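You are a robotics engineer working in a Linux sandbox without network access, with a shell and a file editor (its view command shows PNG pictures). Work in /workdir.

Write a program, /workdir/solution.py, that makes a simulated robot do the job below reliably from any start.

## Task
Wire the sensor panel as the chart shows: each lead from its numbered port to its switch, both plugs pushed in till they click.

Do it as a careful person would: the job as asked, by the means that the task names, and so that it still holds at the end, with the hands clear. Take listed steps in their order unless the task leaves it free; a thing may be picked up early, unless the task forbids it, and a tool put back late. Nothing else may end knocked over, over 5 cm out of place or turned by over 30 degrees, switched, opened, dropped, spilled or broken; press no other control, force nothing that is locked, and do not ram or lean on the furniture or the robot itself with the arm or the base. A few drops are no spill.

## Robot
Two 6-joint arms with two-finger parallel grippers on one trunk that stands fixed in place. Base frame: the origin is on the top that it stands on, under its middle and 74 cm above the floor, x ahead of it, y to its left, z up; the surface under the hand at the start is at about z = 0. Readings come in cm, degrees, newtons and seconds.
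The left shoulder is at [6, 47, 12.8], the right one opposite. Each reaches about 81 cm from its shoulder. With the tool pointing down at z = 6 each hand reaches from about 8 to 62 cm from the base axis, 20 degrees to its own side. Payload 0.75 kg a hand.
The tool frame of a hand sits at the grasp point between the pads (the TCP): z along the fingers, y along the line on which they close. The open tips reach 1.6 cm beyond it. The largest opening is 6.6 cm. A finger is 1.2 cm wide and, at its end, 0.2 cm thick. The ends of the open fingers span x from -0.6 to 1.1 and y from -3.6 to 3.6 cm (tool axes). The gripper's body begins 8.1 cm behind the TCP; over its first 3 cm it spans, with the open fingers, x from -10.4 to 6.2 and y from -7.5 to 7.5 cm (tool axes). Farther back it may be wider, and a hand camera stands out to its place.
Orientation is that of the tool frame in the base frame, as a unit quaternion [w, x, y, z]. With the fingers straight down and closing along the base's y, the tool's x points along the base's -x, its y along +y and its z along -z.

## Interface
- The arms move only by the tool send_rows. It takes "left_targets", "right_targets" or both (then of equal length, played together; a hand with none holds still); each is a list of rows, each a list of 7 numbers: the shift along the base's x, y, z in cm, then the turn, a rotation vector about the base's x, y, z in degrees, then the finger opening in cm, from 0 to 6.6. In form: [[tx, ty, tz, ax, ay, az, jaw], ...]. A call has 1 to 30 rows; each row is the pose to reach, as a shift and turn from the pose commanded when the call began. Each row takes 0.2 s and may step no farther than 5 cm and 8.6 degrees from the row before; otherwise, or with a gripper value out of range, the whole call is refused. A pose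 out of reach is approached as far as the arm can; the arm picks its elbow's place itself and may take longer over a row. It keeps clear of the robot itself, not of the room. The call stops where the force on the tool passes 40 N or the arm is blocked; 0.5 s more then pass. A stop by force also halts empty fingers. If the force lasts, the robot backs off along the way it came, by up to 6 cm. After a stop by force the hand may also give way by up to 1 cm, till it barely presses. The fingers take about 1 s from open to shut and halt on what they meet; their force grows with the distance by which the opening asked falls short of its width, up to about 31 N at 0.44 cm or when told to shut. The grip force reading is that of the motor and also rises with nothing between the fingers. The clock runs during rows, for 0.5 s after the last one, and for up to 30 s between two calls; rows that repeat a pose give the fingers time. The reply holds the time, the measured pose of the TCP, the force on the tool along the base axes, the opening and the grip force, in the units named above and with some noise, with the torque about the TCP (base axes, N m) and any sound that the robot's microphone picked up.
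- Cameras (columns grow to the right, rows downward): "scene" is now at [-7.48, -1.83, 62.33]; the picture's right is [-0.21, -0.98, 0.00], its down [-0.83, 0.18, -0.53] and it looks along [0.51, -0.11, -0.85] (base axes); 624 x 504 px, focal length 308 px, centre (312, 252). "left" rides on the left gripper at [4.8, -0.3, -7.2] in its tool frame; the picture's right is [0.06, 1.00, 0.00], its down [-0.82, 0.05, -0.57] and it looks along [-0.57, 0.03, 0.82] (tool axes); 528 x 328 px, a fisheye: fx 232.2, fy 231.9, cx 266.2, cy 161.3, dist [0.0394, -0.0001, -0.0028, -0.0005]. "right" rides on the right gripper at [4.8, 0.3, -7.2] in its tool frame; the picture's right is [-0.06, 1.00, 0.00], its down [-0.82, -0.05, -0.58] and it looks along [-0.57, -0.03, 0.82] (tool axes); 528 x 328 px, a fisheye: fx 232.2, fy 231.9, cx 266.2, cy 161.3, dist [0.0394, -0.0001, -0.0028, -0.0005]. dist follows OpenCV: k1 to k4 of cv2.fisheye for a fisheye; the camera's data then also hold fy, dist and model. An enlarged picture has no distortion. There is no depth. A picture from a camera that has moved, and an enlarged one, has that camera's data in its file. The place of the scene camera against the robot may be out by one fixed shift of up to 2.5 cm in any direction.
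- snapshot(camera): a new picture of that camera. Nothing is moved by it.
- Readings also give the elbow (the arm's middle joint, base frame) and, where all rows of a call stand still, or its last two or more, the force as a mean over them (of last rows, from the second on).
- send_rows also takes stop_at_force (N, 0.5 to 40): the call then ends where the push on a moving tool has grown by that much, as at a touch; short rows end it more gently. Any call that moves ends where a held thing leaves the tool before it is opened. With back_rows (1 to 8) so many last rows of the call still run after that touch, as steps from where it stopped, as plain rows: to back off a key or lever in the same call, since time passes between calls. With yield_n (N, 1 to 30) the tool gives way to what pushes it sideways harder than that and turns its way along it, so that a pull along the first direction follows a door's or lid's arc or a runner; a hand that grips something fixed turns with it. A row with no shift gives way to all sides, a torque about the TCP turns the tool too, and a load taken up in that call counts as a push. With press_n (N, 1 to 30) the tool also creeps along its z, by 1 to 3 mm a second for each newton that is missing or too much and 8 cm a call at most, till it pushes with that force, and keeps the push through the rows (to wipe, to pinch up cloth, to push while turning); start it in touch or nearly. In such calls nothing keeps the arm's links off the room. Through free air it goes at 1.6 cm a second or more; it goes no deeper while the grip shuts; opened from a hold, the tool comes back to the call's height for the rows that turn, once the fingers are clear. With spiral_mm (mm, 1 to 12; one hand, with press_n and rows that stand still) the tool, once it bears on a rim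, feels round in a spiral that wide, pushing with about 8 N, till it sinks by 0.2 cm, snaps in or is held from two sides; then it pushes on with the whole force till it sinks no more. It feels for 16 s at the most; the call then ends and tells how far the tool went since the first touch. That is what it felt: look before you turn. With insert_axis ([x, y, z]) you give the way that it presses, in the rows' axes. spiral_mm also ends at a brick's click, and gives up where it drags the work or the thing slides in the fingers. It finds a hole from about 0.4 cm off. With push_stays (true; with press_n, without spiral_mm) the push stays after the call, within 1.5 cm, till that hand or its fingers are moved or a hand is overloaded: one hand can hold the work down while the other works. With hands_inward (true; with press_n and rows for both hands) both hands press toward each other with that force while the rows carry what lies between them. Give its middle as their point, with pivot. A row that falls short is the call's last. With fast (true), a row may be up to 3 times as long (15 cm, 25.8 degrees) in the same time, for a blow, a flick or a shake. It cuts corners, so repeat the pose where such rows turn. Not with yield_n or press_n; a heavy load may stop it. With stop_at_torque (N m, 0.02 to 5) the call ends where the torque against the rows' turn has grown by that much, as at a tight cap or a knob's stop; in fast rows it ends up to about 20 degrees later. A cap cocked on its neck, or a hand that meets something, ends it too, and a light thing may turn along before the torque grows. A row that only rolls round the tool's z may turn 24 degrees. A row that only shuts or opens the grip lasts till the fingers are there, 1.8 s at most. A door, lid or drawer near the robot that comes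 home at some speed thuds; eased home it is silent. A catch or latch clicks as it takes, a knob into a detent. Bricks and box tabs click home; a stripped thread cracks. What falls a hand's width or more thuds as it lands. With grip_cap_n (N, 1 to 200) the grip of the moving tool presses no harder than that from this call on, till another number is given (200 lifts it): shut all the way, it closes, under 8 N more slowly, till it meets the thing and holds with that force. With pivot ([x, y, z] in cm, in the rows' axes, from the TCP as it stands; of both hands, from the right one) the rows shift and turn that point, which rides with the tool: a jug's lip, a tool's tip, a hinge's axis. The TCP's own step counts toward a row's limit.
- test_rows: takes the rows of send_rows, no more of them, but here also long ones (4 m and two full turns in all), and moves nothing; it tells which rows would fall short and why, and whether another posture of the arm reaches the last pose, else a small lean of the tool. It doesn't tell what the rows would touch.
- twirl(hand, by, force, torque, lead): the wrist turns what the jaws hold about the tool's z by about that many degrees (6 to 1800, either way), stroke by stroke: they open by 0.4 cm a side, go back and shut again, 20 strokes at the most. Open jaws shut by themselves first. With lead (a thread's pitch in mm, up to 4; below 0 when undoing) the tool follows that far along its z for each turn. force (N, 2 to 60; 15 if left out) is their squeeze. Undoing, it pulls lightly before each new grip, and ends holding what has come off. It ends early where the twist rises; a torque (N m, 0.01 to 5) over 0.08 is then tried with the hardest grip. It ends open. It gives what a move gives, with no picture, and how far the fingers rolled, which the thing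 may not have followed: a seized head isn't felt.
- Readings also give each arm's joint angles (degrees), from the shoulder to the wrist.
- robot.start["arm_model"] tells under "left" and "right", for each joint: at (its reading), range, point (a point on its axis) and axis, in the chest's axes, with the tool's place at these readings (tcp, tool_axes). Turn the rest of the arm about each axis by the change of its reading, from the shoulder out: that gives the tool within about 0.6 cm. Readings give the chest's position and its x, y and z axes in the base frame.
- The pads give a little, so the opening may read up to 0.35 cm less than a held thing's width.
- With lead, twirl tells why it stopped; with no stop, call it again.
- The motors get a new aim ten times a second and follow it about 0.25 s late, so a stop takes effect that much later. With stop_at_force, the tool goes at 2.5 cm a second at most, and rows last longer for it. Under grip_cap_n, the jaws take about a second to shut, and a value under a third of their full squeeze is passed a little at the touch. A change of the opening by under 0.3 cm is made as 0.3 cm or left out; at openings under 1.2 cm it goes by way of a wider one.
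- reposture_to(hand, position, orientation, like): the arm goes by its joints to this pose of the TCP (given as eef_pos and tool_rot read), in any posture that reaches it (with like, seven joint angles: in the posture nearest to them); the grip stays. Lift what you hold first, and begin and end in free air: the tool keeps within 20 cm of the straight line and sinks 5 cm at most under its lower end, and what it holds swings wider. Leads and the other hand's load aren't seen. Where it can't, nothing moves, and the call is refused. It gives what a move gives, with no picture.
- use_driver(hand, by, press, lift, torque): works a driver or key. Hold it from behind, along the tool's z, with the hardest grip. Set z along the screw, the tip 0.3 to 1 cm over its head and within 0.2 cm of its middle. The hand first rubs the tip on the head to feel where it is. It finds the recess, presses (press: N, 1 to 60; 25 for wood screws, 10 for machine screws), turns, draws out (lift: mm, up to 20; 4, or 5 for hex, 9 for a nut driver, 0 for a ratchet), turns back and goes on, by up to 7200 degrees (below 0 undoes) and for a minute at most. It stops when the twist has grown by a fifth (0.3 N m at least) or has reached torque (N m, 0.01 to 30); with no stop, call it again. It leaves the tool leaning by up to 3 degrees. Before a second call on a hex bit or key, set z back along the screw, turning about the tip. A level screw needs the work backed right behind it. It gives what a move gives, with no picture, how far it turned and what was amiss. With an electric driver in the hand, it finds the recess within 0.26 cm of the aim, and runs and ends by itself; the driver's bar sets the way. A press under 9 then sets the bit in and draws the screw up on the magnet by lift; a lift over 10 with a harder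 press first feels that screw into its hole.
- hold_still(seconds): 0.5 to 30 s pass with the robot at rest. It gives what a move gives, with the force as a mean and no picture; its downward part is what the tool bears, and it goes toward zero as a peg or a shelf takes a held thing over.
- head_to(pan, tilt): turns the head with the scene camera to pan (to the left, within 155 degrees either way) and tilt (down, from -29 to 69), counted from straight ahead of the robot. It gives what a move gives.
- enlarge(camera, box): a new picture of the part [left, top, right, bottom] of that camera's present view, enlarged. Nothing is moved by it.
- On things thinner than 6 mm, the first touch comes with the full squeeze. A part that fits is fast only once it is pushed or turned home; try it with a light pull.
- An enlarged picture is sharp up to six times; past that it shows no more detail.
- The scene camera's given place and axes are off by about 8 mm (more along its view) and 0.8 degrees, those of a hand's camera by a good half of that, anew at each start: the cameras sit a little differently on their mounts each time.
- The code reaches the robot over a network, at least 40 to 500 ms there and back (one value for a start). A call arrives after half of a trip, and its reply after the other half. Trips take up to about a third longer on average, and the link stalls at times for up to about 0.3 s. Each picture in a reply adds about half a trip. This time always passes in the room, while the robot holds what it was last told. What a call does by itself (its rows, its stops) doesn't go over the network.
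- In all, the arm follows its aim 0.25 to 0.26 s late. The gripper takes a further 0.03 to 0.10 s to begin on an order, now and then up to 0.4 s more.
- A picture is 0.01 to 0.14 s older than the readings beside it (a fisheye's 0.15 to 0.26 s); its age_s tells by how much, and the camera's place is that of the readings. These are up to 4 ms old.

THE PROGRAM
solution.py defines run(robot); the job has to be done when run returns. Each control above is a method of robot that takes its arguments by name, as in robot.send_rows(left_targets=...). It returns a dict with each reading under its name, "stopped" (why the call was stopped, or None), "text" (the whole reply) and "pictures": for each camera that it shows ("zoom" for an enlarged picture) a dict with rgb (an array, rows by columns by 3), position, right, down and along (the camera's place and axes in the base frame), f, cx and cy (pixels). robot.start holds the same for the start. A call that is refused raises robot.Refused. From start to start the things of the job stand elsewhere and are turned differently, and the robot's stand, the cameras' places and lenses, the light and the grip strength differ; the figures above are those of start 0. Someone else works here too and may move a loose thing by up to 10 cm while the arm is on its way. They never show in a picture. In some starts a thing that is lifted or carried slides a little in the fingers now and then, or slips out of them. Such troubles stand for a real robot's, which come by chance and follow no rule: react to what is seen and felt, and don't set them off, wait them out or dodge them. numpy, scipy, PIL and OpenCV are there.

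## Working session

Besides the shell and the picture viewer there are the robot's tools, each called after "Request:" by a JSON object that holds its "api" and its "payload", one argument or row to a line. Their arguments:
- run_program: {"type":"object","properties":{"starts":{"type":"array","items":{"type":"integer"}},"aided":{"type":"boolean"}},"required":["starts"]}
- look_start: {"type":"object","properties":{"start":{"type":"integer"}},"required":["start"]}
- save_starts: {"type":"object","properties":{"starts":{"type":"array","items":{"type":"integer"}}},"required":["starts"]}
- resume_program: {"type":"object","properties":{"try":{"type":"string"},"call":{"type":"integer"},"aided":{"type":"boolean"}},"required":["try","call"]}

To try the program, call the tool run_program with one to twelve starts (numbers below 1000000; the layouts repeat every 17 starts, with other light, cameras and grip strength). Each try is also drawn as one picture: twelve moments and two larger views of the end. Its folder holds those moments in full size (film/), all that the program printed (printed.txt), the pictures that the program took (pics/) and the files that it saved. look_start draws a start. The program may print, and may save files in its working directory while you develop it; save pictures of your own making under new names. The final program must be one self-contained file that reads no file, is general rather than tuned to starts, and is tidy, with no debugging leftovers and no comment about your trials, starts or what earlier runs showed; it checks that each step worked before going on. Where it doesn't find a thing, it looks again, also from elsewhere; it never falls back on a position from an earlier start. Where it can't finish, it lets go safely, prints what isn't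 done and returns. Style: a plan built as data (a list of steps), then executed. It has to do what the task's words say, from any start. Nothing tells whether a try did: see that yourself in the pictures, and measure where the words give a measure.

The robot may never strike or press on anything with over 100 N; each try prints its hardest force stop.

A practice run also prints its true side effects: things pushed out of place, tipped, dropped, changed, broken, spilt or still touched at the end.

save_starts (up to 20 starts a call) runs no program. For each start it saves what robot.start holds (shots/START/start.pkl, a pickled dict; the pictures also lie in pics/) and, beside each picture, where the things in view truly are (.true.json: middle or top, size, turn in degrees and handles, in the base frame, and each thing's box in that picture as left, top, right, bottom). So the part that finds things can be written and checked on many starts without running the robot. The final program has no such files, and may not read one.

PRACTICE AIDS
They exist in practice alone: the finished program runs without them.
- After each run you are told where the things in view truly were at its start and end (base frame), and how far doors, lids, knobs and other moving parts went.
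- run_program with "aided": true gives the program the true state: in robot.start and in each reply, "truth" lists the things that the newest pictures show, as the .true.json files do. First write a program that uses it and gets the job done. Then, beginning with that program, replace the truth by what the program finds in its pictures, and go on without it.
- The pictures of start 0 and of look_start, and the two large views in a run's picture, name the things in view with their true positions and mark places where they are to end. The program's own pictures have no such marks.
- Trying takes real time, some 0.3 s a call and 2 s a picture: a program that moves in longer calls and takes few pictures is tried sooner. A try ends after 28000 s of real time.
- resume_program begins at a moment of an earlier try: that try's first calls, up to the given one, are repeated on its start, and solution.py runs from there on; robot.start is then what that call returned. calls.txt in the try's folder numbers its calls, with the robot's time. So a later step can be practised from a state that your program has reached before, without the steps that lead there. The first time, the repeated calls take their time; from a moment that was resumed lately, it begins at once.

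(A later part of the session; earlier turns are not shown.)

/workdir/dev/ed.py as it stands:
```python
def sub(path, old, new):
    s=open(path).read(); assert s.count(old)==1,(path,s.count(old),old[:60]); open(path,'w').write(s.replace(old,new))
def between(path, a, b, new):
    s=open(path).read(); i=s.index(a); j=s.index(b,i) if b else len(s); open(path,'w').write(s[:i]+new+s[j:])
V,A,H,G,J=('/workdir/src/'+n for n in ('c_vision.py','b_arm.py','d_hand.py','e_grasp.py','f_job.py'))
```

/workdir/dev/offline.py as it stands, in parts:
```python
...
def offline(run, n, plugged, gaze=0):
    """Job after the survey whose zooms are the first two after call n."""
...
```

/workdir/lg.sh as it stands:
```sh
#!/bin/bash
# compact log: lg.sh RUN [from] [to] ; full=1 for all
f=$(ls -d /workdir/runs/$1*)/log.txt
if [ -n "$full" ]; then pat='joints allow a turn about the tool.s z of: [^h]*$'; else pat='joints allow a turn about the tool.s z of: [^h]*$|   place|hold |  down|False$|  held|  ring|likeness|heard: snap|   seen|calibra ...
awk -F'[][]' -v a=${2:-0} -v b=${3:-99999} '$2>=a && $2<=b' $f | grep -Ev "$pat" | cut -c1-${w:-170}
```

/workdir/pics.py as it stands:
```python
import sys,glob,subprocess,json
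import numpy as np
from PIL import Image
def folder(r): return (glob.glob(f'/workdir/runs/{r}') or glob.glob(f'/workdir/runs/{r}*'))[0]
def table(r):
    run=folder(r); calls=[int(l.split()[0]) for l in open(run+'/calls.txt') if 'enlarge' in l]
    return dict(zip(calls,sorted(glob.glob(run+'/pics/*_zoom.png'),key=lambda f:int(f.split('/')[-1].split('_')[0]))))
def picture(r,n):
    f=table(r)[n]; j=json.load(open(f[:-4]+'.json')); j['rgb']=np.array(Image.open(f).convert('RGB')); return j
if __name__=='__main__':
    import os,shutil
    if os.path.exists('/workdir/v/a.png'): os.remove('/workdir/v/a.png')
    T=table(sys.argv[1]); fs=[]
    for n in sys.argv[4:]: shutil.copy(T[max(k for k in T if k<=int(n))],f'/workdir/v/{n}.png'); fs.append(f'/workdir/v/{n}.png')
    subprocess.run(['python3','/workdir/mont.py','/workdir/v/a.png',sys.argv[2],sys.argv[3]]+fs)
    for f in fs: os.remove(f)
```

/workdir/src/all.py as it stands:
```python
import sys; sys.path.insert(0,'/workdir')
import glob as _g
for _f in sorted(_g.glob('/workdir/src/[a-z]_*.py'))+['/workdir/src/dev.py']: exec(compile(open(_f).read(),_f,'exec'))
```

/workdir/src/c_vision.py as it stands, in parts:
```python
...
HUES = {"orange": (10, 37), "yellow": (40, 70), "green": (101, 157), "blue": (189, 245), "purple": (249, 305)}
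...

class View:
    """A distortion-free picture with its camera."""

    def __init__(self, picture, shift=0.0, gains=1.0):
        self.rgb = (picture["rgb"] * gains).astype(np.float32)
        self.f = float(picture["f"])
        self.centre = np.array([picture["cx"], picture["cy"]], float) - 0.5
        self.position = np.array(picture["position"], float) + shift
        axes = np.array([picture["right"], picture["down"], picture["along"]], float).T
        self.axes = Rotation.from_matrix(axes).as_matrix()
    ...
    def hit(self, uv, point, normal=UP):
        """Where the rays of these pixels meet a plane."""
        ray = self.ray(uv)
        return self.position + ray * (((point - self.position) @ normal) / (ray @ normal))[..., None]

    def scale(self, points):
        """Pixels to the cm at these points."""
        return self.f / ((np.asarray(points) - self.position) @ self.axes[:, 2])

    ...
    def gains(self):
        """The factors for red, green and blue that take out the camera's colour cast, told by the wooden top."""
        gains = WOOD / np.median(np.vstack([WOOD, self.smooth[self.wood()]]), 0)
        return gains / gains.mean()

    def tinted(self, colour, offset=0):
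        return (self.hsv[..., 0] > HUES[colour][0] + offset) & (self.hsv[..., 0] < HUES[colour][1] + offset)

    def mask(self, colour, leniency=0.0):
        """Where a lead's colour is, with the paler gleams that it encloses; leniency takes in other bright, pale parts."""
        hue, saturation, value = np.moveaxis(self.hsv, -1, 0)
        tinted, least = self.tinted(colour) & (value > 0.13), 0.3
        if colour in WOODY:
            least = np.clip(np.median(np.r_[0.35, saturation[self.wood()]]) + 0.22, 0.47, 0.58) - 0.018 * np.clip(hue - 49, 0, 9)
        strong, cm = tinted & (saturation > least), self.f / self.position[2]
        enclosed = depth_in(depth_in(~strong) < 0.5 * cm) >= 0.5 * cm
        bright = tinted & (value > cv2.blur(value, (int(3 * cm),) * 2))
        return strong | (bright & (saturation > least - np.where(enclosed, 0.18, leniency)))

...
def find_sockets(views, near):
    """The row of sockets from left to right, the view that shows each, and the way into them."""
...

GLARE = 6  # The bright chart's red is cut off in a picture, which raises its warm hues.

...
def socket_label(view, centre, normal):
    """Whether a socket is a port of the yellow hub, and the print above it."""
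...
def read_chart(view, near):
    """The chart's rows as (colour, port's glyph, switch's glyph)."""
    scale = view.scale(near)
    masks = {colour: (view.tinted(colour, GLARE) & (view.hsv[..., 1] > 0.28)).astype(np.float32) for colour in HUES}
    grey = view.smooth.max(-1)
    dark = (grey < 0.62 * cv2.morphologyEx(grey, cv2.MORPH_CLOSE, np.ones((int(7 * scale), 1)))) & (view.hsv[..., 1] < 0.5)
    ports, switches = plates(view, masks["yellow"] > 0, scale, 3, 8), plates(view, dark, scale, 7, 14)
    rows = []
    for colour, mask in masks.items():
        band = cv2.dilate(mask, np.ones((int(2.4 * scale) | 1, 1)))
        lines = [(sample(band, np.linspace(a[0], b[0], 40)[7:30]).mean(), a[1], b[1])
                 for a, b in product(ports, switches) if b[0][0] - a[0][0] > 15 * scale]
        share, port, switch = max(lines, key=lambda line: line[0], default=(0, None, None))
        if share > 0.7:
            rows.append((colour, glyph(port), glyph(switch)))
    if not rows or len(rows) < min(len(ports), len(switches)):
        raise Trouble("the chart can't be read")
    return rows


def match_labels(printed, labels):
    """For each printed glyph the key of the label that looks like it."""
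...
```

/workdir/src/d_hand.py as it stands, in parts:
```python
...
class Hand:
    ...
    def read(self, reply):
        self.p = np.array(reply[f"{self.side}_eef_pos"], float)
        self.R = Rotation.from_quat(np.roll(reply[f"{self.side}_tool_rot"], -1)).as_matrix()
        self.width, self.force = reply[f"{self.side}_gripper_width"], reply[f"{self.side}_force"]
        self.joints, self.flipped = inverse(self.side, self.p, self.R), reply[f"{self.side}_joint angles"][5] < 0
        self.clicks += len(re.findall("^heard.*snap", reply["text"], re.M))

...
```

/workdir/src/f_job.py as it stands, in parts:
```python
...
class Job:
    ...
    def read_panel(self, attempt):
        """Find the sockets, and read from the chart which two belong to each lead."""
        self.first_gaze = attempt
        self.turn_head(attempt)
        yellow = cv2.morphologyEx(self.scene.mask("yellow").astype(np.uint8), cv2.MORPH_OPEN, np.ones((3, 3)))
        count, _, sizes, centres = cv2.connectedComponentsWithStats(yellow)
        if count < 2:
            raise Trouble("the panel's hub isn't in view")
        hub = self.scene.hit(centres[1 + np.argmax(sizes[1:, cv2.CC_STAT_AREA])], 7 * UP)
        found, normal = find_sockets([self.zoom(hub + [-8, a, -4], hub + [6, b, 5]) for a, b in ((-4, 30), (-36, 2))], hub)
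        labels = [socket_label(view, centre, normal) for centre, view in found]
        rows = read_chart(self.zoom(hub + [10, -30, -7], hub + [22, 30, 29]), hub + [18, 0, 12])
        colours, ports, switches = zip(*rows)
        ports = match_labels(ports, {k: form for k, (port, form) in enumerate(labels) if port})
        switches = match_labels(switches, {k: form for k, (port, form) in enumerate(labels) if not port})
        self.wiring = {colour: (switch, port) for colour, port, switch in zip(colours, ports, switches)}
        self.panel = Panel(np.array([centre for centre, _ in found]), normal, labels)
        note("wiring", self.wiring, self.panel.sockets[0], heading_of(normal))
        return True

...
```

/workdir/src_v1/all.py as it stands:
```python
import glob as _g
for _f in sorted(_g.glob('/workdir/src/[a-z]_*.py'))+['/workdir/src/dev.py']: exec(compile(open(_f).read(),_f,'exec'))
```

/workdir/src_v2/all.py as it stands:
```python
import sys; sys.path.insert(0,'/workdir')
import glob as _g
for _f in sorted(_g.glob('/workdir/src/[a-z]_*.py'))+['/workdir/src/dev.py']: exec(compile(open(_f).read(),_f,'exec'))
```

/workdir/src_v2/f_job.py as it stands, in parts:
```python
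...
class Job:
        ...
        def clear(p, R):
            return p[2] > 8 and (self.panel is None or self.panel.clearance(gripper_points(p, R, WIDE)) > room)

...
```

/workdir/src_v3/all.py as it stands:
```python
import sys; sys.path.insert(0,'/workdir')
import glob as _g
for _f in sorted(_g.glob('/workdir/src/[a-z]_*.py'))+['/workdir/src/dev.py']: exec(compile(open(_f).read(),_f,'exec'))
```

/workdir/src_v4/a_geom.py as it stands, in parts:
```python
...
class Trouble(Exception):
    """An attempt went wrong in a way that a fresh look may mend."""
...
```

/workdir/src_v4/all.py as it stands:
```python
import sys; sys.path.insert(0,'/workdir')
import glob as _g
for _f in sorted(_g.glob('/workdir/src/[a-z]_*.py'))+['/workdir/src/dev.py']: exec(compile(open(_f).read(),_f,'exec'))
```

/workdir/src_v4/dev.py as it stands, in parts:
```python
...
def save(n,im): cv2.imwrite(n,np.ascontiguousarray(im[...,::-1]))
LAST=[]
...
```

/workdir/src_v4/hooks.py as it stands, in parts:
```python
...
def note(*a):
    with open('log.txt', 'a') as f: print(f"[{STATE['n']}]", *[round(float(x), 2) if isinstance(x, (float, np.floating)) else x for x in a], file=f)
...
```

```bash
cd /workdir && cat src/e_grasp.py src/hooks.py src/dev.py
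```

```text
# ---------------------------------------------------------------- choosing poses

LEAN, TRAVEL_HEIGHT, HANG_HEIGHT, BITE = 28, 12.0, 53.0, 0.85
CORD, LEAD_SPAN, HANGING = 0.35, 44.0, 16.0  # A lead's radius, its reach, and how much of it hangs from a socket.
DETOUR, FAIR = 9.0, 6.5  # Costs: of passing a lead to the other hand, and of the worst grasp that is tried without a tug.


@dataclass
class Grasp:
    """A way to take a plug or a cord: the tool is turned from its heading by skew, leans along it and rolls about it."""
    hand: Hand
    skew: float
    lean: float
    roll: float
    plug: Plug = None
    radius: float = RADIUS
    cost: float = 0.0

    def opening(self, play=1.3):
        skew = np.radians(abs(self.skew))
        return 2 * self.radius / np.cos(skew) + 1.3 * np.tan(skew) + play

    def pose(self, plug, along=GRIP):
        """The pose at which the pads close on the plug with the fingertips down on the top."""
        R = tool(heading_of(plug.axis) + self.skew, self.lean + np.clip(pitch_of(plug.axis), -28, 10), self.roll)
        lowest = (box_corners([-0.52, -0.85, 1.6], [0.5, 0.85, 1.6]) @ R[2]).min()
        return plug.at(along) - R @ [0.3, 0, (lowest + BITE) / R[2, 2]], R


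def awkwardness(skew, lean, roll):
    return (skew / 16) ** 2 + ((lean - LEAN) / 10) ** 2 + (roll / 9) ** 2


WAYS = sorted([*product((0, -10, 10, -20, 20, -32, 32, -45, 45), (LEAN, 22, 35, 12, 42, 0), (0, -8, 8, -15, 15)),
               *product((-20, 20, -32, 32), (35, 42), (-22, 22)), *product((0, -20, 20), (-12, -24), (0,))], key=lambda way: awkwardness(*way))


def lifted(panel, p, height):
    """A place at this height over p, drawn back if the panel is close."""
    return np.r_[p[:2], height] - np.clip(9 - panel.gap(p), 0, 3) * panel.normal


def approach(panel, p, R, distance):
    """A place on the way down to a grasp; close to the panel the hand comes aslant."""
    return p + distance * unit(UP - R[2, 1] * R[:, 1]) - np.clip(4.5 - panel.gap(p), 0, max(distance - 1.8, 0)) * panel.normal


def grasp_room(panel, p, R, opening):
    """The least room that the gripper has at a grasp and on its way down to it."""
    stages = [(0, opening)] + [(1.8, opening), (2.8, max(opening, 4.0))] * int(panel.gap(p) < 7)
    return min(panel.clearance(gripper_points(approach(panel, p, R, distance), R, jaw)) for distance, jaw in stages)


def pose_cost(panel, side, p, R, opening, shift=0.0):
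    """What speaks against working at this pose; infinite where the arm can't get there or the gripper has no room."""
    q = inverse(side, p, R)
    behind_mast = p[0] < 13 and p[1] * np.sign(SHOULDERS[side][1]) < -7
    if leeway(q) < 1 or behind_mast:
        return np.inf
    above = inverse(side, lifted(panel, p - shift, TRAVEL_HEIGHT) + shift, R)
    room = grasp_room(panel, p - shift, R, opening)
    if leeway(above) < -3 or abs(above[5] - q[5]) > 90 or room < 0.5:
        return np.inf
    return 3 * max(2.2 - room, 0) ** 2 + (max(8 - leeway(q), 0) / 5) ** 2


def grasps(panel, hand, plug, shift=0.0, radius=RADIUS):
    """The grasps of a lying plug or piece of cord by this hand, the least awkward first."""
    found = []
    for way in WAYS:
        found.sort(key=lambda grasp: grasp.cost)
        while found and found[0].cost <= awkwardness(*way):
            yield found.pop(0)
        grasp = Grasp(hand, *way, plug, radius)
        grasp.cost = awkwardness(*way) + pose_cost(panel, hand.side, *grasp.pose(plug), grasp.opening(), shift)
        if grasp.cost < np.inf:
            found.append(grasp)
    yield from sorted(found, key=lambda grasp: grasp.cost)


def square_cost(panel, hand, plug):
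    """What speaks against taking a plug squarely, even if it comes to lie a little turned."""
    return sum(pose_cost(panel, hand.side, *Grasp(hand, skew, LEAN, 0).pose(plug), 3.0) for skew in (0, -15, 15))


def grasp_cost(panel, hand, plug):
    """What speaks against taking a plug that may come to lie about here, by the best of a few grasps."""
    ways = [Grasp(hand, *way) for way in WAYS[:30:3]]
    costs = sorted(awkwardness(way.skew, way.lean, way.roll) + pose_cost(panel, hand.side, *way.pose(plug), 3.0) for way in ways)
    return np.minimum(costs[:4], 15).mean() + max(26 - length((plug.origin - SHOULDERS[hand.side])[:2]), 0)


def pose_for(held, target, roll=0.0):
    """The tool's pose that brings a held plug to the target."""
    R = tool(heading_of(target.axis), LEAN)
    R = turn(roll * target.axis) @ aligning(R @ held.axis, target.axis) @ R
    return target.origin - R @ held.origin, R


def usual_hold(grasp, along=GRIP):
    """How a plug lies in the hand once the pads have closed on it and squared it."""
    plug = Plug(np.zeros(3), level(0))
    p, R = Grasp(grasp.hand, 0, grasp.lean, grasp.roll).pose(plug, along)
    return Plug(-p @ R, plug.axis @ R)


def well_held(held):
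    """Whether a plug sits in the fingers so that it can be pushed, and the socket seen past it."""
    grip = held.at((0.3 - held.origin[0]) / min(held.axis[0], -0.1))
    return 17 < pitch_of(held.axis) < 39 and abs(held.axis[1]) < 0.15 and grip[2] < 1.6 and -2.3 < (grip - held.origin) @ held.axis < -0.2


def best_entry(panel, hand, socket, held=None):
    """Cost and roll of the best way for this hand to push a plug into a socket."""
    held = held or usual_hold(Grasp(hand, 0, LEAN, 0))
    ways = []
    for roll in (0, -8, 8, -16, 16, -24, 24):
        p, R = pose_for(held, panel.seated(socket), roll)
        room = panel.clearance(gripper_points(p, R, 2.0))
        reach = min(leeway(inverse(hand.side, p + step, R)) for step in (0 * UP, (TRAVEL_HEIGHT - p[2]) * UP - 7 * panel.normal))
        cost = (roll / 10) ** 2 + (max(10 - reach, 0) / 4) ** 2 + 3 * max(1 - room, 0) ** 2
        ways.append((cost if reach > 1 and room > 0.3 else np.inf, roll))
    return min(ways)


def crowding(litter, plug):
    """What speaks against taking or laying a plug here, for the other leads that lie close."""
    points = plug.at(np.array([-3.0, -2, -1, 0, 1]))[:, :2]
    distance = np.linalg.norm(points[:, None] - litter, axis=-1).min(1, initial=9)
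    return float(np.sum([0.4, 1, 1, 1, 0.4] * np.clip(2.4 - distance, 0, None) ** 2) / 2)


def best_hold(view, colour, plug, grasp):
    """The place along the plug and the opening at which the fingers keep best clear of other leads."""
    others = view.other_colours(colour)
    forward_, left = level(heading_of(plug.axis) + grasp.skew), level(heading_of(plug.axis) + grasp.skew + 90)
    ways = []
    for along, play in product((GRIP, GRIP + 0.5, GRIP - 0.5), (1.3, 0.7)):
        reach = grasp.opening(play) / 2 + 0.4
        a, b = np.meshgrid(np.linspace(-1, 0.7, 10), np.r_[np.arange(0.75, reach, 0.1), -np.arange(0.75, reach, 0.1)])
        points = plug.at(along) + a[..., None] * forward_ + b[..., None] * left - 0.3 * UP
        covered = sample(others, view.pixel(points)).sum() * 0.019
        ways.append((covered + 0.08 * abs(along - GRIP) + 0.06 * (play < 1), along, grasp.opening(play)))
    note("   hold", np.array(min(ways)))
    return min(ways)[1:]


def cheapest(ways, work_out):
    """Of ways given as (cost, *details), the best as (cost, result); work_out(*details) gives a further cost and the result."""
    best = np.inf, None
    for cost, *details in sorted(ways, key=lambda way: way[0]):
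        if cost >= best[0]:
            break
        further, result = work_out(*details)
        if cost + further < best[0]:
            best = cost + further, result
    return best


def in_the_way(litter, start, goal):
    """Whether fingers that go along the top from start to goal would meet any of these points."""
    way, points = (goal - start)[:2], litter - start[:2]
    return bool(np.any(np.linalg.norm(points - np.outer(np.clip(points @ way / (way @ way + 1e-9), 0, 1), way), axis=1) < 1.3))


def lying(middle, heading):
    """A plug that lies level with its middle over this place."""
    return Plug(np.r_[middle[:2], RADIUS] - GRIP * level(heading), level(heading))


def trace(points, start):
    """How far along a cord each of its points lies from the given place; it may be hidden for a short way."""
    apart = cdist(points, points)
    steps = np.where(apart < 2, apart, np.where(apart < 6, 1.5 * apart, 0))
    return dijkstra(steps, indices=np.argmin(np.linalg.norm(points - start[:2], axis=1)))


def cord_at(points, arc, place):
    """The piece of a traced cord at a place along it, as a plug that points on along the cord; None where it is hidden."""
    behind, here, ahead = (points[np.abs(arc - place - k) < 0.8] for k in (-1.5, 0, 1.5))
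    if any(len(part) < 2 or length(np.ptp(part, axis=0)) > 3 for part in (behind, here, ahead)):
        return None
    return lying(here.mean(0), heading_of(ahead.mean(0) - behind.mean(0)))


def cord_points(view, colour, allowed):
    """Where a colour covers the top, specks aside, as points on a grid."""
    labels = ndimage.label(view.mask(colour, 0.09), np.ones((3, 3)))[0]
    points = view.hit(np.argwhere((labels > 0) & (np.bincount(labels.ravel())[labels] > 15))[:, ::-1], 0.4 * UP)
    return np.unique(np.round(points[allowed(points), :2] / 0.4), axis=0) * 0.4


def find_cord(view, colour, piece, reach):
    """A piece of cord, shifted sideways to where a hand's camera sees it."""
    mask = view.mask(colour) & (view.hsv[..., 2] > 0.25 * (colour in WOODY))
    points = view.hit(np.argwhere(depth_in(mask) > 0.1 * view.scale(piece.at(GRIP)))[:, ::-1], RADIUS * UP) - piece.at(GRIP)
    left = across(piece.axis)[0]
    aside = points[np.abs(points @ piece.axis) < 1] @ left
    if not np.any(np.abs(aside) < reach):
        raise Trouble(f"the {colour} cord isn't where it was")
    nearest = aside[np.argmin(np.abs(aside))]
    return Plug(piece.origin + aside[np.abs(aside - nearest) < 1].mean() * left, piece.axis)

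# dev hooks
np.set_printoptions(precision=2, suppress=True, linewidth=250)
STATE = dict(n=0, t=0, truth=None)
def note(*a):
    with open('log.txt', 'a') as f: print(f"[{STATE['n']}]", *[round(float(x), 2) if isinstance(x, (float, np.floating)) else x for x in a], file=f)
class Spy:
    def __init__(s, robot): s.r = robot; s.start = robot.start; s.Refused = robot.Refused
    def __getattr__(s, k):
        f = getattr(s.r, k)
        def call(**kw):
            r = f(**kw); STATE['n'] += 1; STATE['t'] = r.get('t', STATE['t']); STATE['truth'] = r.get('truth') or STATE['truth']
            ex = [l for l in r['text'].split('\n') if 'joints allow' not in l and not l.startswith(('left_', 'right_', 't:', 'chest', 'head ', 'stops so far', 'every row'))]
            if k in ('send_rows', 'test_rows') and ex: note('   **', ex)
            return r
        return call
_run = run
def run(robot):
    import traceback
    try: _run(Spy(robot))
    except Exception: note(traceback.format_exc()); raise
    finally: note('end t', STATE['t'])
import pickle, glob, json
np.set_printoptions(precision=2,suppress=True,linewidth=200)
def draw(view,pts,col=(255,0,255),im=None,k=1):
    if im is None: im=cv2.resize(view.rgb,None,fx=k,fy=k,interpolation=cv2.INTER_CUBIC)
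    for p in np.reshape(pts,(-1,2)): cv2.circle(im,tuple(np.round(((p+.5)*k-.5)*8).astype(int).tolist()),10,col,-1,cv2.LINE_AA,3)
    return im
def save(n,im): cv2.imwrite(n,np.ascontiguousarray(im[...,::-1]))
LAST=[]
def note(*a): LAST.append(a)
```

```bash
cd /workdir && sed -n 265,352p src/f_job.py
```

```text
        p, R = grasp.pose(seen)
        hand.prepare(p, R, p - approach(panel, p, R, 1))
        hand.place(approach(panel, p - shift, R, 2.8) + shift, R, max(grasp.opening(), 4.0), share=1)
        view = hand.look([seen.at(s) + side * across(seen.axis)[0] for s in (-4.5, 2.5) for side in (-2, 2)])
        seen = fit_plug(view, colour, seen)
        note("   seen", seen.origin, round(heading_of(seen.axis)), round(pitch_of(seen.axis)), round(seen.score, 2))
        if seen.score < 0.3:
            raise Trouble(f"the {colour} plug isn't where it was")
        if wary and crossed(view, colour, seen, -3.4):
            raise Trouble(f"another lead lies across the {colour} plug")
        along, opening = best_hold(view, colour, seen, grasp)
        p, R = grasp.pose(seen, along)
        hand.place(approach(panel, p, R, 1.8), R, opening)
        for deeper in (0, 0.6):
            hand.glide(p - deeper * UP, R, 0.5)
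            note("   down", hand.p - p, "z", hand.p[2])
            hand.set_jaw(0)
            note("   shut", hand.width, hand.p - p)
            if 1 < hand.width < 1.45:
                break
            empty = hand.width < 0.2
            hand.set_jaw(min(max(opening, hand.width + 1.2), WIDE))
            if deeper or not empty:
                raise Trouble(f"the fingers didn't close on the {colour} plug alone")
        if panel.gap(hand.p) < 7:
            hand.glide(lifted(panel, hand.p, max(hand.p[2], 2.6)), hand.R, 1)
        self.rise(hand)
        hand.learn_sag()
        held, view = self.look_at_held(hand, colour, usual_hold(grasp, along))
        if held.score < 0.4:
            held = usual_hold(grasp, along)
        if crossed(view, colour, hand.in_room(held), -2.4):
            raise Trouble(f"another lead came up with the {colour} plug")
        self.tried, self.tugs[colour] = [], 0
        return held

    def lift_out(self, hand, p, R):
        """Lift the whole lead clear of the others, then lay it over them on the way down to a pose."""
        shoulder = SHOULDERS[hand.side]
        up = np.array([min(hand.p[0], 24), hand.p[1], 26])
        if leeway(inverse(hand.side, up, hand.R)) > 0 and hand.can_follow([inverse(hand.side, up, hand.R)]):
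            hand.glide(up, hand.R, 2)
        span = np.array([max(18, self.panel.sockets[:, 0].mean() - 18), p[1] - 30 * np.sign(shoulder[1]), 0]) - shoulder * [1, 1, 0]
        top = shoulder * [1, 1, 0] + np.clip(length(span), 38, 57) * unit(span) + HANG_HEIGHT * UP
        turned = tool(heading_of(span), 86)
        hand.sweep(self.way(hand, top, turned))
        spin = turn_vector(R @ turned.T)
        hand.sweep([inverse(hand.side, top + (p - top) * [np.sin(a), np.sin(a), 1 - np.cos(a)], turn(spin * a * 2 / np.pi) @ turned)
                    for a in np.linspace(0, np.pi / 2, 21)[1:]])

    def lay_down(self, hand, colour, held, near, far_end, taker):
        """Lay the held plug on a free spot near a given pose, where the taker can grasp it squarely."""
        panel, litter = self.panel, self.other_leads(colour)
        spots = []
        for gap, y, heading in product(range(11, 28, 2), range(-39, 40, 3), range(-135, 136, 15)):
            middle = np.array([panel.sockets[:, 0].mean() - gap, y, RADIUS])
            span = (middle - far_end.at(-4)) * [1, 1, 0]
            if length(span) < LEAD_SPAN - 3 and middle[0] > 11:
                bend = abs(wrap(heading - heading_of(span)))
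                cost = length(middle - near.at(GRIP)) / 8 + (wrap(heading - heading_of(near.axis)) / 90) ** 2 + (bend / 90) ** 2
                spots.append((cost, middle, heading))

        def work_out(middle, heading):
            spot = lying(middle, heading)
            pose = pose_for(held, spot)
            cost = pose_cost(panel, hand.side, *pose, 3.0)
            return cost if cost == np.inf else cost + crowding(litter, spot) + square_cost(panel, taker, spot), pose

        cost, pose = cheapest(spots, work_out)
        if cost == np.inf:
            raise Trouble(f"no place to lay the {colour} plug")
        p, R = pose
        note("lay", p, round(heading_of(R @ held.axis)))
        self.travel(hand, lifted(panel, p, TRAVEL_HEIGHT), R)
        hand.glide(p + 2 * UP, R)
        hand.learn_sag()
        hand.glide(p + 0.3 * UP, R, 0.6)
        hand.set_jaw(2.8)
        self.rise(hand)

    def tug_goal(self, colour, stuck, far_end, place, slack, grasp):
        """Cost and pose of the best place to draw a grasped piece of cord to, so that the stuck end comes to lie free."""
        def work_out(goal, turned, comes):
            cost = pose_cost(panel, hand.side, goal, turned, 3.0)
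            if cost == np.inf or abs(inverse(hand.side, goal, turned)[5] - inverse(hand.side, p, R)[5]) > 120:
                return np.inf, None
            return cost + min(grasp_cost(panel, taker, comes) for taker in self.hands), (goal, turned)
```

```bash
cd /workdir && cat > /tmp/t10.py <<'EOF'
exec(open('/workdir/src/all.py').read())
import pics,re
from PIL import Image
def first(run,s):
    j=json.load(open(f'{run}/pics/000_{s}.json')); j['rgb']=np.array(Image.open(f'{run}/pics/000_{s}.png').convert('RGB')); return j
ims=[]
for run in sorted(glob.glob('runs/03[2356]_*')):
    r=run.split('/')[-1]; log=open(run+'/log.txt').read(); T=pics.table(r); g=View(first(run,'scene')).gains()
    n=int(re.search(r'\[(\d+)\] == read_panel',log)[1]); ks=[k for k in sorted(T) if k>n][:3]
    v=View(pics.picture(r,ks[2]),0,g)
    H,S,V=np.moveaxis(v.hsv,-1,0)
    h=v.rgb.shape[0]
    m=(S>0.45)&(H>10)&(H<80)&(V>0.3); m[int(h*.8):]=0
    m=cv2.erode(m.astype(np.uint8),np.ones((3,3)))>0
    hist=np.histogram(H[m],np.arange(10,81,2))[0]
    pk=[(11+2*i,int(hist[i])) for i in range(1,len(hist)-1) if hist[i]>=hist[i-1] and hist[i]>hist[i+1] and hist[i]>60]
    print(r,pk,round(float(np.percentile(V,60)),2))
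EOF
python3 /tmp/t10.py
```

```text
032_start10 [(25, 1686), (47, 5257)] 0.59
032_start13 [(25, 1381), (47, 5502)] 0.56
032_start15 [(25, 1225), (49, 3061)] 0.48
032_start16 [(13, 65), (25, 1507), (49, 2722)] 0.63
033_start17 [(25, 1691), (47, 4756)] 0.58
033_start19 [(27, 10656), (33, 69), (43, 915), (49, 2510)] 0.69
033_start20 [(25, 1627), (49, 3696)] 0.62
033_start21 [(25, 1434), (47, 5102)] 0.61
033_start23 [(25, 753), (47, 1722), (53, 1555)] 0.58
033_start24 [(25, 1271), (47, 4315)] 0.58
033_start26 [(25, 2117), (49, 2836)] 0.61
033_start29 [(13, 63), (27, 1334), (45, 1198), (55, 1850)] 0.68
035_start18 [(25, 1478), (47, 4866)] 0.6
035_start22 [(25, 1413), (49, 2336)] 0.64
035_start23 [(25, 1215), (47, 1797), (51, 1624)] 0.56
035_start25 [(25, 1571), (51, 2959)] 0.62
035_start27 [(29, 1351), (47, 5286), (53, 2780)] 0.74
035_start30 [(29, 1240), (47, 835), (63, 3059)] 0.76
035_start31 [(27, 3407), (47, 2804)] 0.67
035_start32 [(25, 1481), (47, 3460)] 0.65
035_start33 [(13, 63), (25, 1558), (47, 9019)] 0.68
036_start30 [(29, 1255), (47, 843), (53, 69), (63, 3003)] 0.76
036_start34 [(25, 1534), (49, 3486)] 0.63
036_start35 [(25, 1625), (47, 4131)] 0.55
036_start36 [(25, 978), (45, 3553)] 0.57
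036_start37 [(27, 904), (47, 1015), (53, 1203), (57, 1436)] 0.72
036_start38 [(29, 1095), (47, 919), (57, 2596)] 0.77
036_start39 [(37, 959), (47, 418), (53, 373), (59, 1308)] 0.88
036_start40 [(27, 1164), (47, 2969), (55, 1773), (61, 1407)] 0.72
036_start41 [(29, 1311), (57, 3028)] 0.48
036_start42 [(27, 1183), (47, 3483), (55, 2922)] 0.76
036_start43 [(13, 77), (25, 193), (29, 667), (45, 902), (65, 2263)] 0.76
036_start44 [(13, 85), (29, 1242), (45, 1074), (57, 2079)] 0.76
```

```bash
cd /workdir && cat > /tmp/t11.py <<'EOF'
exec(open('/workdir/src/all.py').read())
import pics,re
ims=[]
for r in ['036_start39','036_start36','033_start19','036_start43']:
    run='runs/'+r; log=open(run+'/log.txt').read(); T=pics.table(r)
    n=int(re.search(r'\[(\d+)\] == read_panel',log)[1]); ks=[k for k in sorted(T) if k>n][:3]
    ims.append(cv2.resize(pics.picture(r,ks[2])['rgb'],(600,400)))
save('v/a.png',np.vstack([np.hstack(ims[:2]),np.hstack(ims[2:])]))
EOF
python3 /tmp/t11.py
```

```text
(no output)
```

View /workdir/v/a.png

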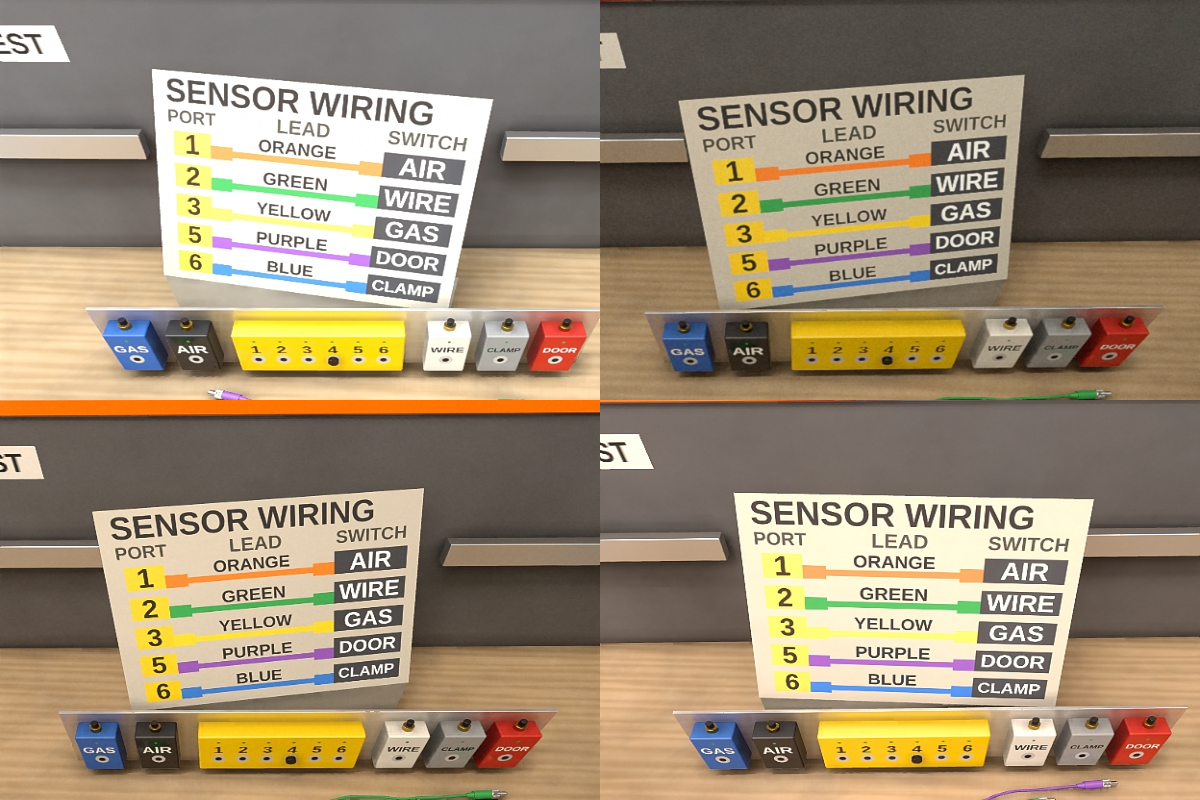

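```bash
cd /workdir && cat > /tmp/e9.py <<'EOF'
exec(open('dev/ed.py').read())
sub(V,'''    def tinted(self, colour, offset=0):
        return (self.hsv[..., 0] > HUES[colour][0] + offset) & (self.hsv[..., 0] < HUES[colour][1] + offset)

''','')
sub(V,'''tinted, least = self.tinted(colour) & (value > 0.13), 0.3''','''tinted, least = tinted_as(colour, hue) & (value > 0.13), 0.3''')
sub(V,'''class View:
''','''def tinted_as(colour, hue):
    return (hue > HUES[colour][0]) & (hue < HUES[colour][1])


class View:
''')
sub(V,'''GLARE = 6  # The bright chart's red is cut off in a picture, which raises its warm hues.''','''GLARE = 4  # The bright chart's red is cut off in a picture, which raises its warm hues.''')
sub(V,'''    scale = view.scale(near)
    masks = {colour: (view.tinted(colour, GLARE) & (view.hsv[..., 1] > 0.28)).astype(np.float32) for colour in HUES}
    grey = view.smooth.max(-1)
    dark = (grey < 0.62 * cv2.morphologyEx(grey, cv2.MORPH_CLOSE, np.ones((int(7 * scale), 1)))) & (view.hsv[..., 1] < 0.5)
''','''    scale, whiteness = view.scale(near), view.smooth.min(-1)
    paper = np.median(view.smooth[whiteness >= np.percentile(whiteness, 88)], 0)
    hue, saturation, grey = np.moveaxis(cv2.cvtColor(view.smooth / paper, cv2.COLOR_RGB2HSV), -1, 0)
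    masks = {colour: (tinted_as(colour, hue - GLARE) & (saturation > 0.25)).astype(np.float32) for colour in HUES}
    dark = (grey < 0.62 * cv2.morphologyEx(grey, cv2.MORPH_CLOSE, np.ones((int(7 * scale), 1)))) & (saturation < 0.5)
''')
sub(V,'''    if not rows or len(rows) < min(len(ports), len(switches)):''','''    note("chart", len(rows), len(ports), len(switches))
    if not rows or len(rows) < min(len(ports), len(switches)):''')
EOF
python3 /tmp/e9.py; cat > /tmp/t9.py <<'EOF'
exec(open('/workdir/src/all.py').read())
import pics,re
from PIL import Image
def first(run,s):
    j=json.load(open(f'{run}/pics/000_{s}.json')); j['rgb']=np.array(Image.open(f'{run}/pics/000_{s}.png').convert('RGB')); return j
tot=Counter()
for run in sorted(glob.glob(sys.argv[1] if len(sys.argv)>1 else 'runs/03[2356]_*')):
    r=run.split('/')[-1]
    try: log=open(run+'/log.txt').read(); T=pics.table(r); g=View(first(run,'scene')).gains(); n=int(re.search(r'\[(\d+)\] == read_panel',log)[1])
    except Exception: continue
    ks=[k for k in sorted(T) if k>n][:3]
    vs=[View(pics.picture(r,k),0,g) for k in ks]
    m=re.search(r"wiring (\{.*\}) \[(.*)\] (\S+)",log); x=float(m[2].split()[0]) if m else {'036_start39':43,'036_start42':38}.get(r,38)
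    hub=vs[2].hit(vs[2].centre,np.array([x+17,0,0.]),np.array([1,0,0.])); hub=np.array([x,hub[1],7])
    try:
        LAST.clear()
        found,normal=find_sockets(vs[:2],hub); labels=[socket_label(v,c,normal) for c,v in found]; rows=read_chart(vs[2],hub+[18,0,12])
        cs,ps,ss=zip(*rows); ps=match_labels(ps,{k:f for k,(p,f) in enumerate(labels) if p}); ss=match_labels(ss,{k:f for k,(p,f) in enumerate(labels) if not p})
        w={c:(s,p) for c,p,s in zip(cs,ps,ss)}
    except Trouble as t: print(r,t,[l for l in LAST if l[0]=='chart']); continue
    if w!={'orange': (1, 2), 'yellow': (0, 4), 'green': (7, 3), 'blue': (8, 6), 'purple': (9, 5)} or len(found)!=10: print(r,'WRONG',w,len(found))
    tot[str([l[1:] for l in LAST if l[0]=='chart'])]+=1
print(tot)
EOF
sed -i '1a import sys' /tmp/t9.py; python3 /tmp/t9.py 'runs/0[23]*'
```

```text
Counter({'[(5, 5, 6)]': 41, '[(5, 5, 7)]': 13, '[(5, 5, 5)]': 4, '[(5, 5, 8)]': 3})
```

```bash
cd /workdir && cat > /tmp/e10.py <<'EOF'
exec(open('dev/ed.py').read())
sub(V,'''    note("chart", len(rows), len(ports), len(switches))
    if not rows or len(rows) < min(len(ports), len(switches)):''','''    if not rows or len(rows) < len(ports):''')
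sub(J,'''        colours, ports, switches = zip(*rows)
''','''        if len(rows) != sum(not port for port, _ in labels) and attempt < 5:
            raise Trouble("the chart's rows and the panel's switches differ in number")
        colours, ports, switches = zip(*rows)
''')
EOF
python3 /tmp/e10.py; ./lg.sh 036_start43 | tail -60 | cut -c1-200
```

```text
[552]   seat 0:0.05(-0.00) 1:-0.09(0.00) 2:-0.05(0.01) 3:-0.06(0.02) 4:-0.05(0.00) 6:-0.06(-0.01) 7:-0.07(-0.00) 8:-0.17(-0.16) 9:-0.05(0.01) set()
[552] survey {}
[552] !! the purple lead can't be taken where it lies
[552] == plug_in purple 5 1
[558]   seat 0:0.05(-0.00) 1:-0.09(-0.00) 2:-0.05(0.01) 3:-0.06(0.01) 4:-0.05(0.00) 6:-0.06(-0.01) 7:-0.07(-0.00) 8:-0.01(-0.00) 9:-0.05(0.01) set()
[558] survey {}
[558] !! the purple lead can't be taken where it lies
[558] == plug_in purple 5 2
[564]   seat 0:0.05(-0.00) 1:-0.13(-0.04) 2:-0.05(0.01) 3:-0.06(0.01) 4:-0.05(-0.00) 6:-0.05(-0.01) 7:-0.07(0.00) 8:-0.02(-0.01) 9:-0.06(0.01) set()
[564] survey {}
[564] !! the purple lead can't be taken where it lies
[564] == plug_in purple 5 3
[568] survey {}
[568] !! the purple lead can't be taken where it lies
[568] == plug_in purple 5 4
[570] survey {}
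[570] !! the purple lead can't be taken where it lies
[570] == plug_in purple 5 5
[572] survey {}
[572] !! the purple lead can't be taken where it lies
[572] == plug_in purple 5 6
[576] survey {}
[576] !! the purple lead can't be taken where it lies
[576] == plug_in purple 5 7
[578] survey {}
[578] !! the purple lead can't be taken where it lies
[578] == survey 0
[586]   seat 0:0.06(0.01) 1:-0.08(0.01) 2:-0.06(-0.00) 3:-0.07(0.01) 4:-0.06(-0.01) 6:-0.07(-0.03) 7:-0.07(-0.01) 8:-0.03(-0.02) 9:-0.05(0.01) set()
[586] survey {}
[586] == plug_in purple 5 0
[592]   seat 0:0.06(0.01) 1:-0.08(0.01) 2:-0.06(-0.00) 3:-0.07(0.01) 4:-0.06(-0.01) 6:-0.07(-0.03) 7:-0.07(-0.00) 8:-0.02(-0.01) 9:-0.05(0.01) set()
[592] survey {}
[592] !! the purple lead can't be taken where it lies
[592] == plug_in purple 5 1
[598]   seat 0:0.06(0.01) 1:-0.08(0.01) 2:-0.06(-0.00) 3:-0.07(0.00) 4:-0.06(-0.01) 6:-0.07(-0.02) 7:-0.07(-0.00) 8:-0.03(-0.01) 9:-0.06(0.00) set()
[598] survey {}
[598] !! the purple lead can't be taken where it lies
[598] == plug_in purple 5 2
[604]   seat 0:0.06(0.01) 1:-0.08(0.01) 2:-0.06(-0.00) 3:-0.07(0.00) 4:-0.06(-0.01) 6:-0.07(-0.03) 7:-0.07(-0.00) 8:-0.03(-0.02) 9:-0.05(0.01) set()
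[604] survey {}
[604] !! the purple lead can't be taken where it lies
[604] == plug_in purple 5 3
[608] survey {}
[608] !! the purple lead can't be taken where it lies
[608] == plug_in purple 5 4
[610] survey {}
[610] !! the purple lead can't be taken where it lies
[610] == plug_in purple 5 5
[612] survey {}
[612] !! the purple lead can't be taken where it lies
[612] == plug_in purple 5 6
[616] survey {}
[616] !! the purple lead can't be taken where it lies
[616] == plug_in purple 5 7
[618] survey {}
[618] !! the purple lead can't be taken where it lies
[618] == survey 0
[626]   seat 0:0.06(0.00) 1:-0.08(0.01) 2:-0.04(0.01) 3:-0.06(0.01) 4:-0.05(0.00) 6:-0.04(0.00) 7:-0.06(0.00) 8:-0.03(-0.01) 9:-0.05(0.01) set()
[626] survey {}
[626] end t 871.5
```

```bash
cd /workdir && ./lg.sh 036_start43 | grep -v '  seat\|place\|ring\|push\|socket\|held' | head -90 | cut -c1-220
```

```text
[6] !! the left fingers can't be made out
[22] == read_panel 0
[27] == measure_panel 0
[38] scene shift [-1.79  0.07  0.  ] [array([-1.57, -0.56,  0.  ]), array([-2.01,  0.7 ,  0.43])]
[38] == survey 0
[40] survey {'o': [(19, -14, -81, 0.98), (14, 32, 95, 0.92)], 'y': [(10, -18, -88, 0.98), (9, 29, 90, 0.97)], 'g': [(27, -17, -78, 0.97), (20, 30, 102, 0.97)], 'b': [(13,
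[40] == plug_in purple 9 0
[42] survey {'o': [(19, -14, -81, 0.98), (14, 32, 95, 0.92)], 'y': [(9, 29, 91, 0.99), (10, -18, -88, 0.98)], 'g': [(27, -17, -78, 0.97), (20, 30, 102, 0.96)], 'b': [(13,
[43] pick purple right 0 35 0 1.0 gap 13.7
[52]    shut 1.3 [0.06 0.02 0.27]
[54] insert purple 9 right 0
[76] == plug_in purple 5 0
[80] survey {'o': [(19, -14, -85, 0.95), (13, 32, 97, 0.94)], 'y': [(9, 29, 91, 0.99), (10, -18, -88, 0.98)], 'g': [(17, -13, -115, 0.98), (18, 32, 107, 0.97)], 'b': [(13
[80] !! the purple lead can't be taken where it lies
[80] == plug_in purple 5 1
[83] survey {'o': [(19, -14, -86, 0.95), (13, 32, 96, 0.94)], 'y': [(10, -18, -88, 0.98), (9, 29, 90, 0.97)], 'g': [(17, -13, -115, 0.98), (18, 32, 107, 0.97)], 'b': [(13
[83] !! the purple lead can't be taken where it lies
[83] == plug_in purple 5 2
[86] survey {'o': [(19, -14, -85, 0.95), (13, 32, 96, 0.94)], 'y': [(9, 29, 90, 0.99), (10, -18, -88, 0.98)], 'g': [(17, -13, -115, 0.98), (18, 32, 107, 0.97)], 'b': [(13
[86] !! the purple lead can't be taken where it lies
[86] == plug_in purple 5 3
[90] survey {'o': [(19, -14, -86, 0.94), (13, 32, 97, 0.93)], 'y': [(10, -18, -89, 0.97), (9, 29, 92, 0.97)], 'g': [(17, -13, -115, 0.98), (18, 32, 107, 0.97)], 'b': [(13
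[90] !! the purple lead can't be taken where it lies
[90] == plug_in purple 5 4
[92] survey {'o': [(19, -14, -86, 0.94), (13, 32, 98, 0.93)], 'y': [(10, -18, -89, 0.97), (9, 29, 92, 0.97)], 'g': [(17, -13, -115, 0.98), (18, 32, 107, 0.97)], 'b': [(13
[92] !! the purple lead can't be taken where it lies
[92] == plug_in purple 5 5
[94] survey {'o': [(19, -14, -86, 0.94), (13, 32, 97, 0.93)], 'y': [(10, -18, -89, 0.97), (9, 29, 92, 0.97)], 'g': [(17, -13, -115, 0.98), (18, 32, 107, 0.97)], 'b': [(13
[94] !! the purple lead can't be taken where it lies
[94] == plug_in purple 5 6
[98] survey {'o': [(14, 32, 97, 0.96), (19, -14, -85, 0.96)], 'y': [(10, -18, -88, 0.99), (9, 29, 90, 0.98)], 'g': [(19, 32, 107, 0.98), (17, -13, -115, 0.98)], 'b': [(13
[98] !! the purple lead can't be taken where it lies
[98] == plug_in purple 5 7
[100] survey {'o': [(14, 32, 96, 0.96), (19, -14, -85, 0.96)], 'y': [(10, -18, -88, 0.99), (9, 29, 90, 0.98)], 'g': [(17, -13, -115, 0.98), (18, 32, 108, 0.98)], 'b': [(1
[100] !! the purple lead can't be taken where it lies
[100] == plug_in green 7 0
[105] survey {'o': [(19, -14, -84, 0.96), (13, 32, 94, 0.94)], 'y': [(9, 29, 91, 0.99), (10, -18, -88, 0.99)], 'g': [(18, 32, 107, 0.98), (17, -13, -115, 0.98)], 'b': [(1
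[106] pick green right -10 28 8 5.5 gap 16.8
[116]    shut 1.3 [0.06 0.05 0.12]
[118] insert green 7 right 0
[147] == plug_in green 3 0
[151] survey {'o': [(19, -14, -82, 0.98), (14, 32, 99, 0.97)], 'y': [(9, 29, 91, 0.99), (10, -18, -88, 0.99)], 'g': [(19, 1, 80, 0.98)], 'b': [(13, 10, 99, 0.99), (20, -3
[152] pick green right 0 28 0 2.7 gap 14.6
[161]    shut 1.3 [-0.06 -0.01 -0.01]
[163] insert green 3 right 0
[184] == plug_in blue 8 0
[189] survey {'o': [(14, 32, 99, 0.97)], 'y': [(9, 29, 91, 0.99), (10, -18, -88, 0.99)], 'b': [(13, 10, 100, 0.99), (20, -36, -79, 0.93)]}
[190] pick blue right 0 28 0 0.1 gap 20.1
[199]    shut 1.3 [ 0.06 -0.01  0.19]
[201] insert blue 8 right 0
[230] == plug_in blue 6 0
[235] survey {'o': [(14, 32, 99, 0.97), (19, -14, -84, 0.77)], 'y': [(6, -17, -101, 0.99), (9, 30, 93, 0.98)], 'b': [(13, -11, 41, 0.84)]}
[236] pick blue right 0 28 0 5.8 gap 20.5
[242] !! another lead lies across the blue plug
[244] == plug_in blue 6 1
[248] survey {'o': [(14, 32, 99, 0.97), (19, -14, -84, 0.77)], 'y': [(6, -17, -101, 0.99), (9, 30, 93, 0.98)], 'b': [(13, -11, 41, 0.84)]}
[258] tug blue [  9.49 -14.63   0.7 ] 46 right 0 28 0 gap 24.2 to [  8.89 -21.11   2.64]
[263]    cord [-1.1   1.07  0.  ] [-0.98  0.95  0.  ]
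[266]    touch 0.2 0.16 3.7
[267]    touch 0.4 0.02 3.1
[268]    touch 0.6 0.03 3.4
[269]    touch 0.8 0.2 10.6
[270]    touch 0.8 0.19 12.7
[271]    shut 0.32 [-0.17  0.16  0.18]
[275] == plug_in blue 6 2
[280] survey {'o': [(14, 32, 99, 0.97)], 'y': [(5, -17, -102, 0.99), (9, 30, 94, 0.98)], 'b': [(9, -14, 60, 1.0)]}
[281] pick blue right 0 28 0 6.4 gap 25.0
[290]    shut 1.3 [-0.07  0.22  0.13]
[292] insert blue 6 right 0
[318] == plug_in orange 1 0
[323] survey {'o': [(14, 32, 99, 0.97)], 'y': [(5, -17, -102, 0.99), (9, 30, 93, 0.98)]}
[324] pick orange left -10 35 8 2.0 gap 19.3
[333]    shut 1.3 [ 0.08 -0.03  0.11]
[335] insert orange 1 left 0
[363] == plug_in orange 2 0
[369] survey {'o': [(17, 1, -68, 0.96)], 'y': [(5, -17, -102, 0.99), (9, 30, 93, 0.98)]}
[370] pick orange left 0 28 0 0.9 gap 16.3
[374]    regrasp 10 22 0
[379]    shut 1.3 [-0.21 -0.01  0.03]
[381] insert orange 2 left 0
[406] == plug_in yellow 0 0
[412] survey {'y': [(5, -17, -102, 0.99), (9, 30, 94, 0.99)]}
[413] pick yellow left -20 28 8 2.7 gap 23.7
[422]    shut 1.3 [-0.01  0.   -0.01]
[424] insert yellow 0 left 0
[454] == plug_in yellow 4 0
[461] survey {'y': [(4, -9, -110, 0.99)]}
[462]    ** ["right hand would fall short: row 24 (row 24: the arm would meet the robot's body; short by 1.1 cm and 0.0 degrees; no clear posture reaches the last pose fr
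[463]    ** ["right hand would fall short: row 24 (row 24: the arm would meet the robot's body; short by 0.8 cm and 0.0 degrees; no clear posture reaches the last pose fr
[464]    ** ["right hand would fall short: row 25 (row 25: the arm would meet the robot's body; short by 2.0 cm and 0.0 degrees; no clear posture reaches the last pose fr
```

```bash
cd /workdir && cat > /tmp/t12.py <<'EOF'
exec(open('/workdir/dev/offline.py').read())
T=pics.table('036_start43'); ks=[k for k in sorted(T) if k>586][:2]; print(ks)
save('v/a.png',np.hstack([cv2.resize(pics.picture('036_start43',k)['rgb'],None,fx=1,fy=1) for k in ks[1:]]))
EOF
python3 /tmp/t12.py
```

```text
[587, 588]
```

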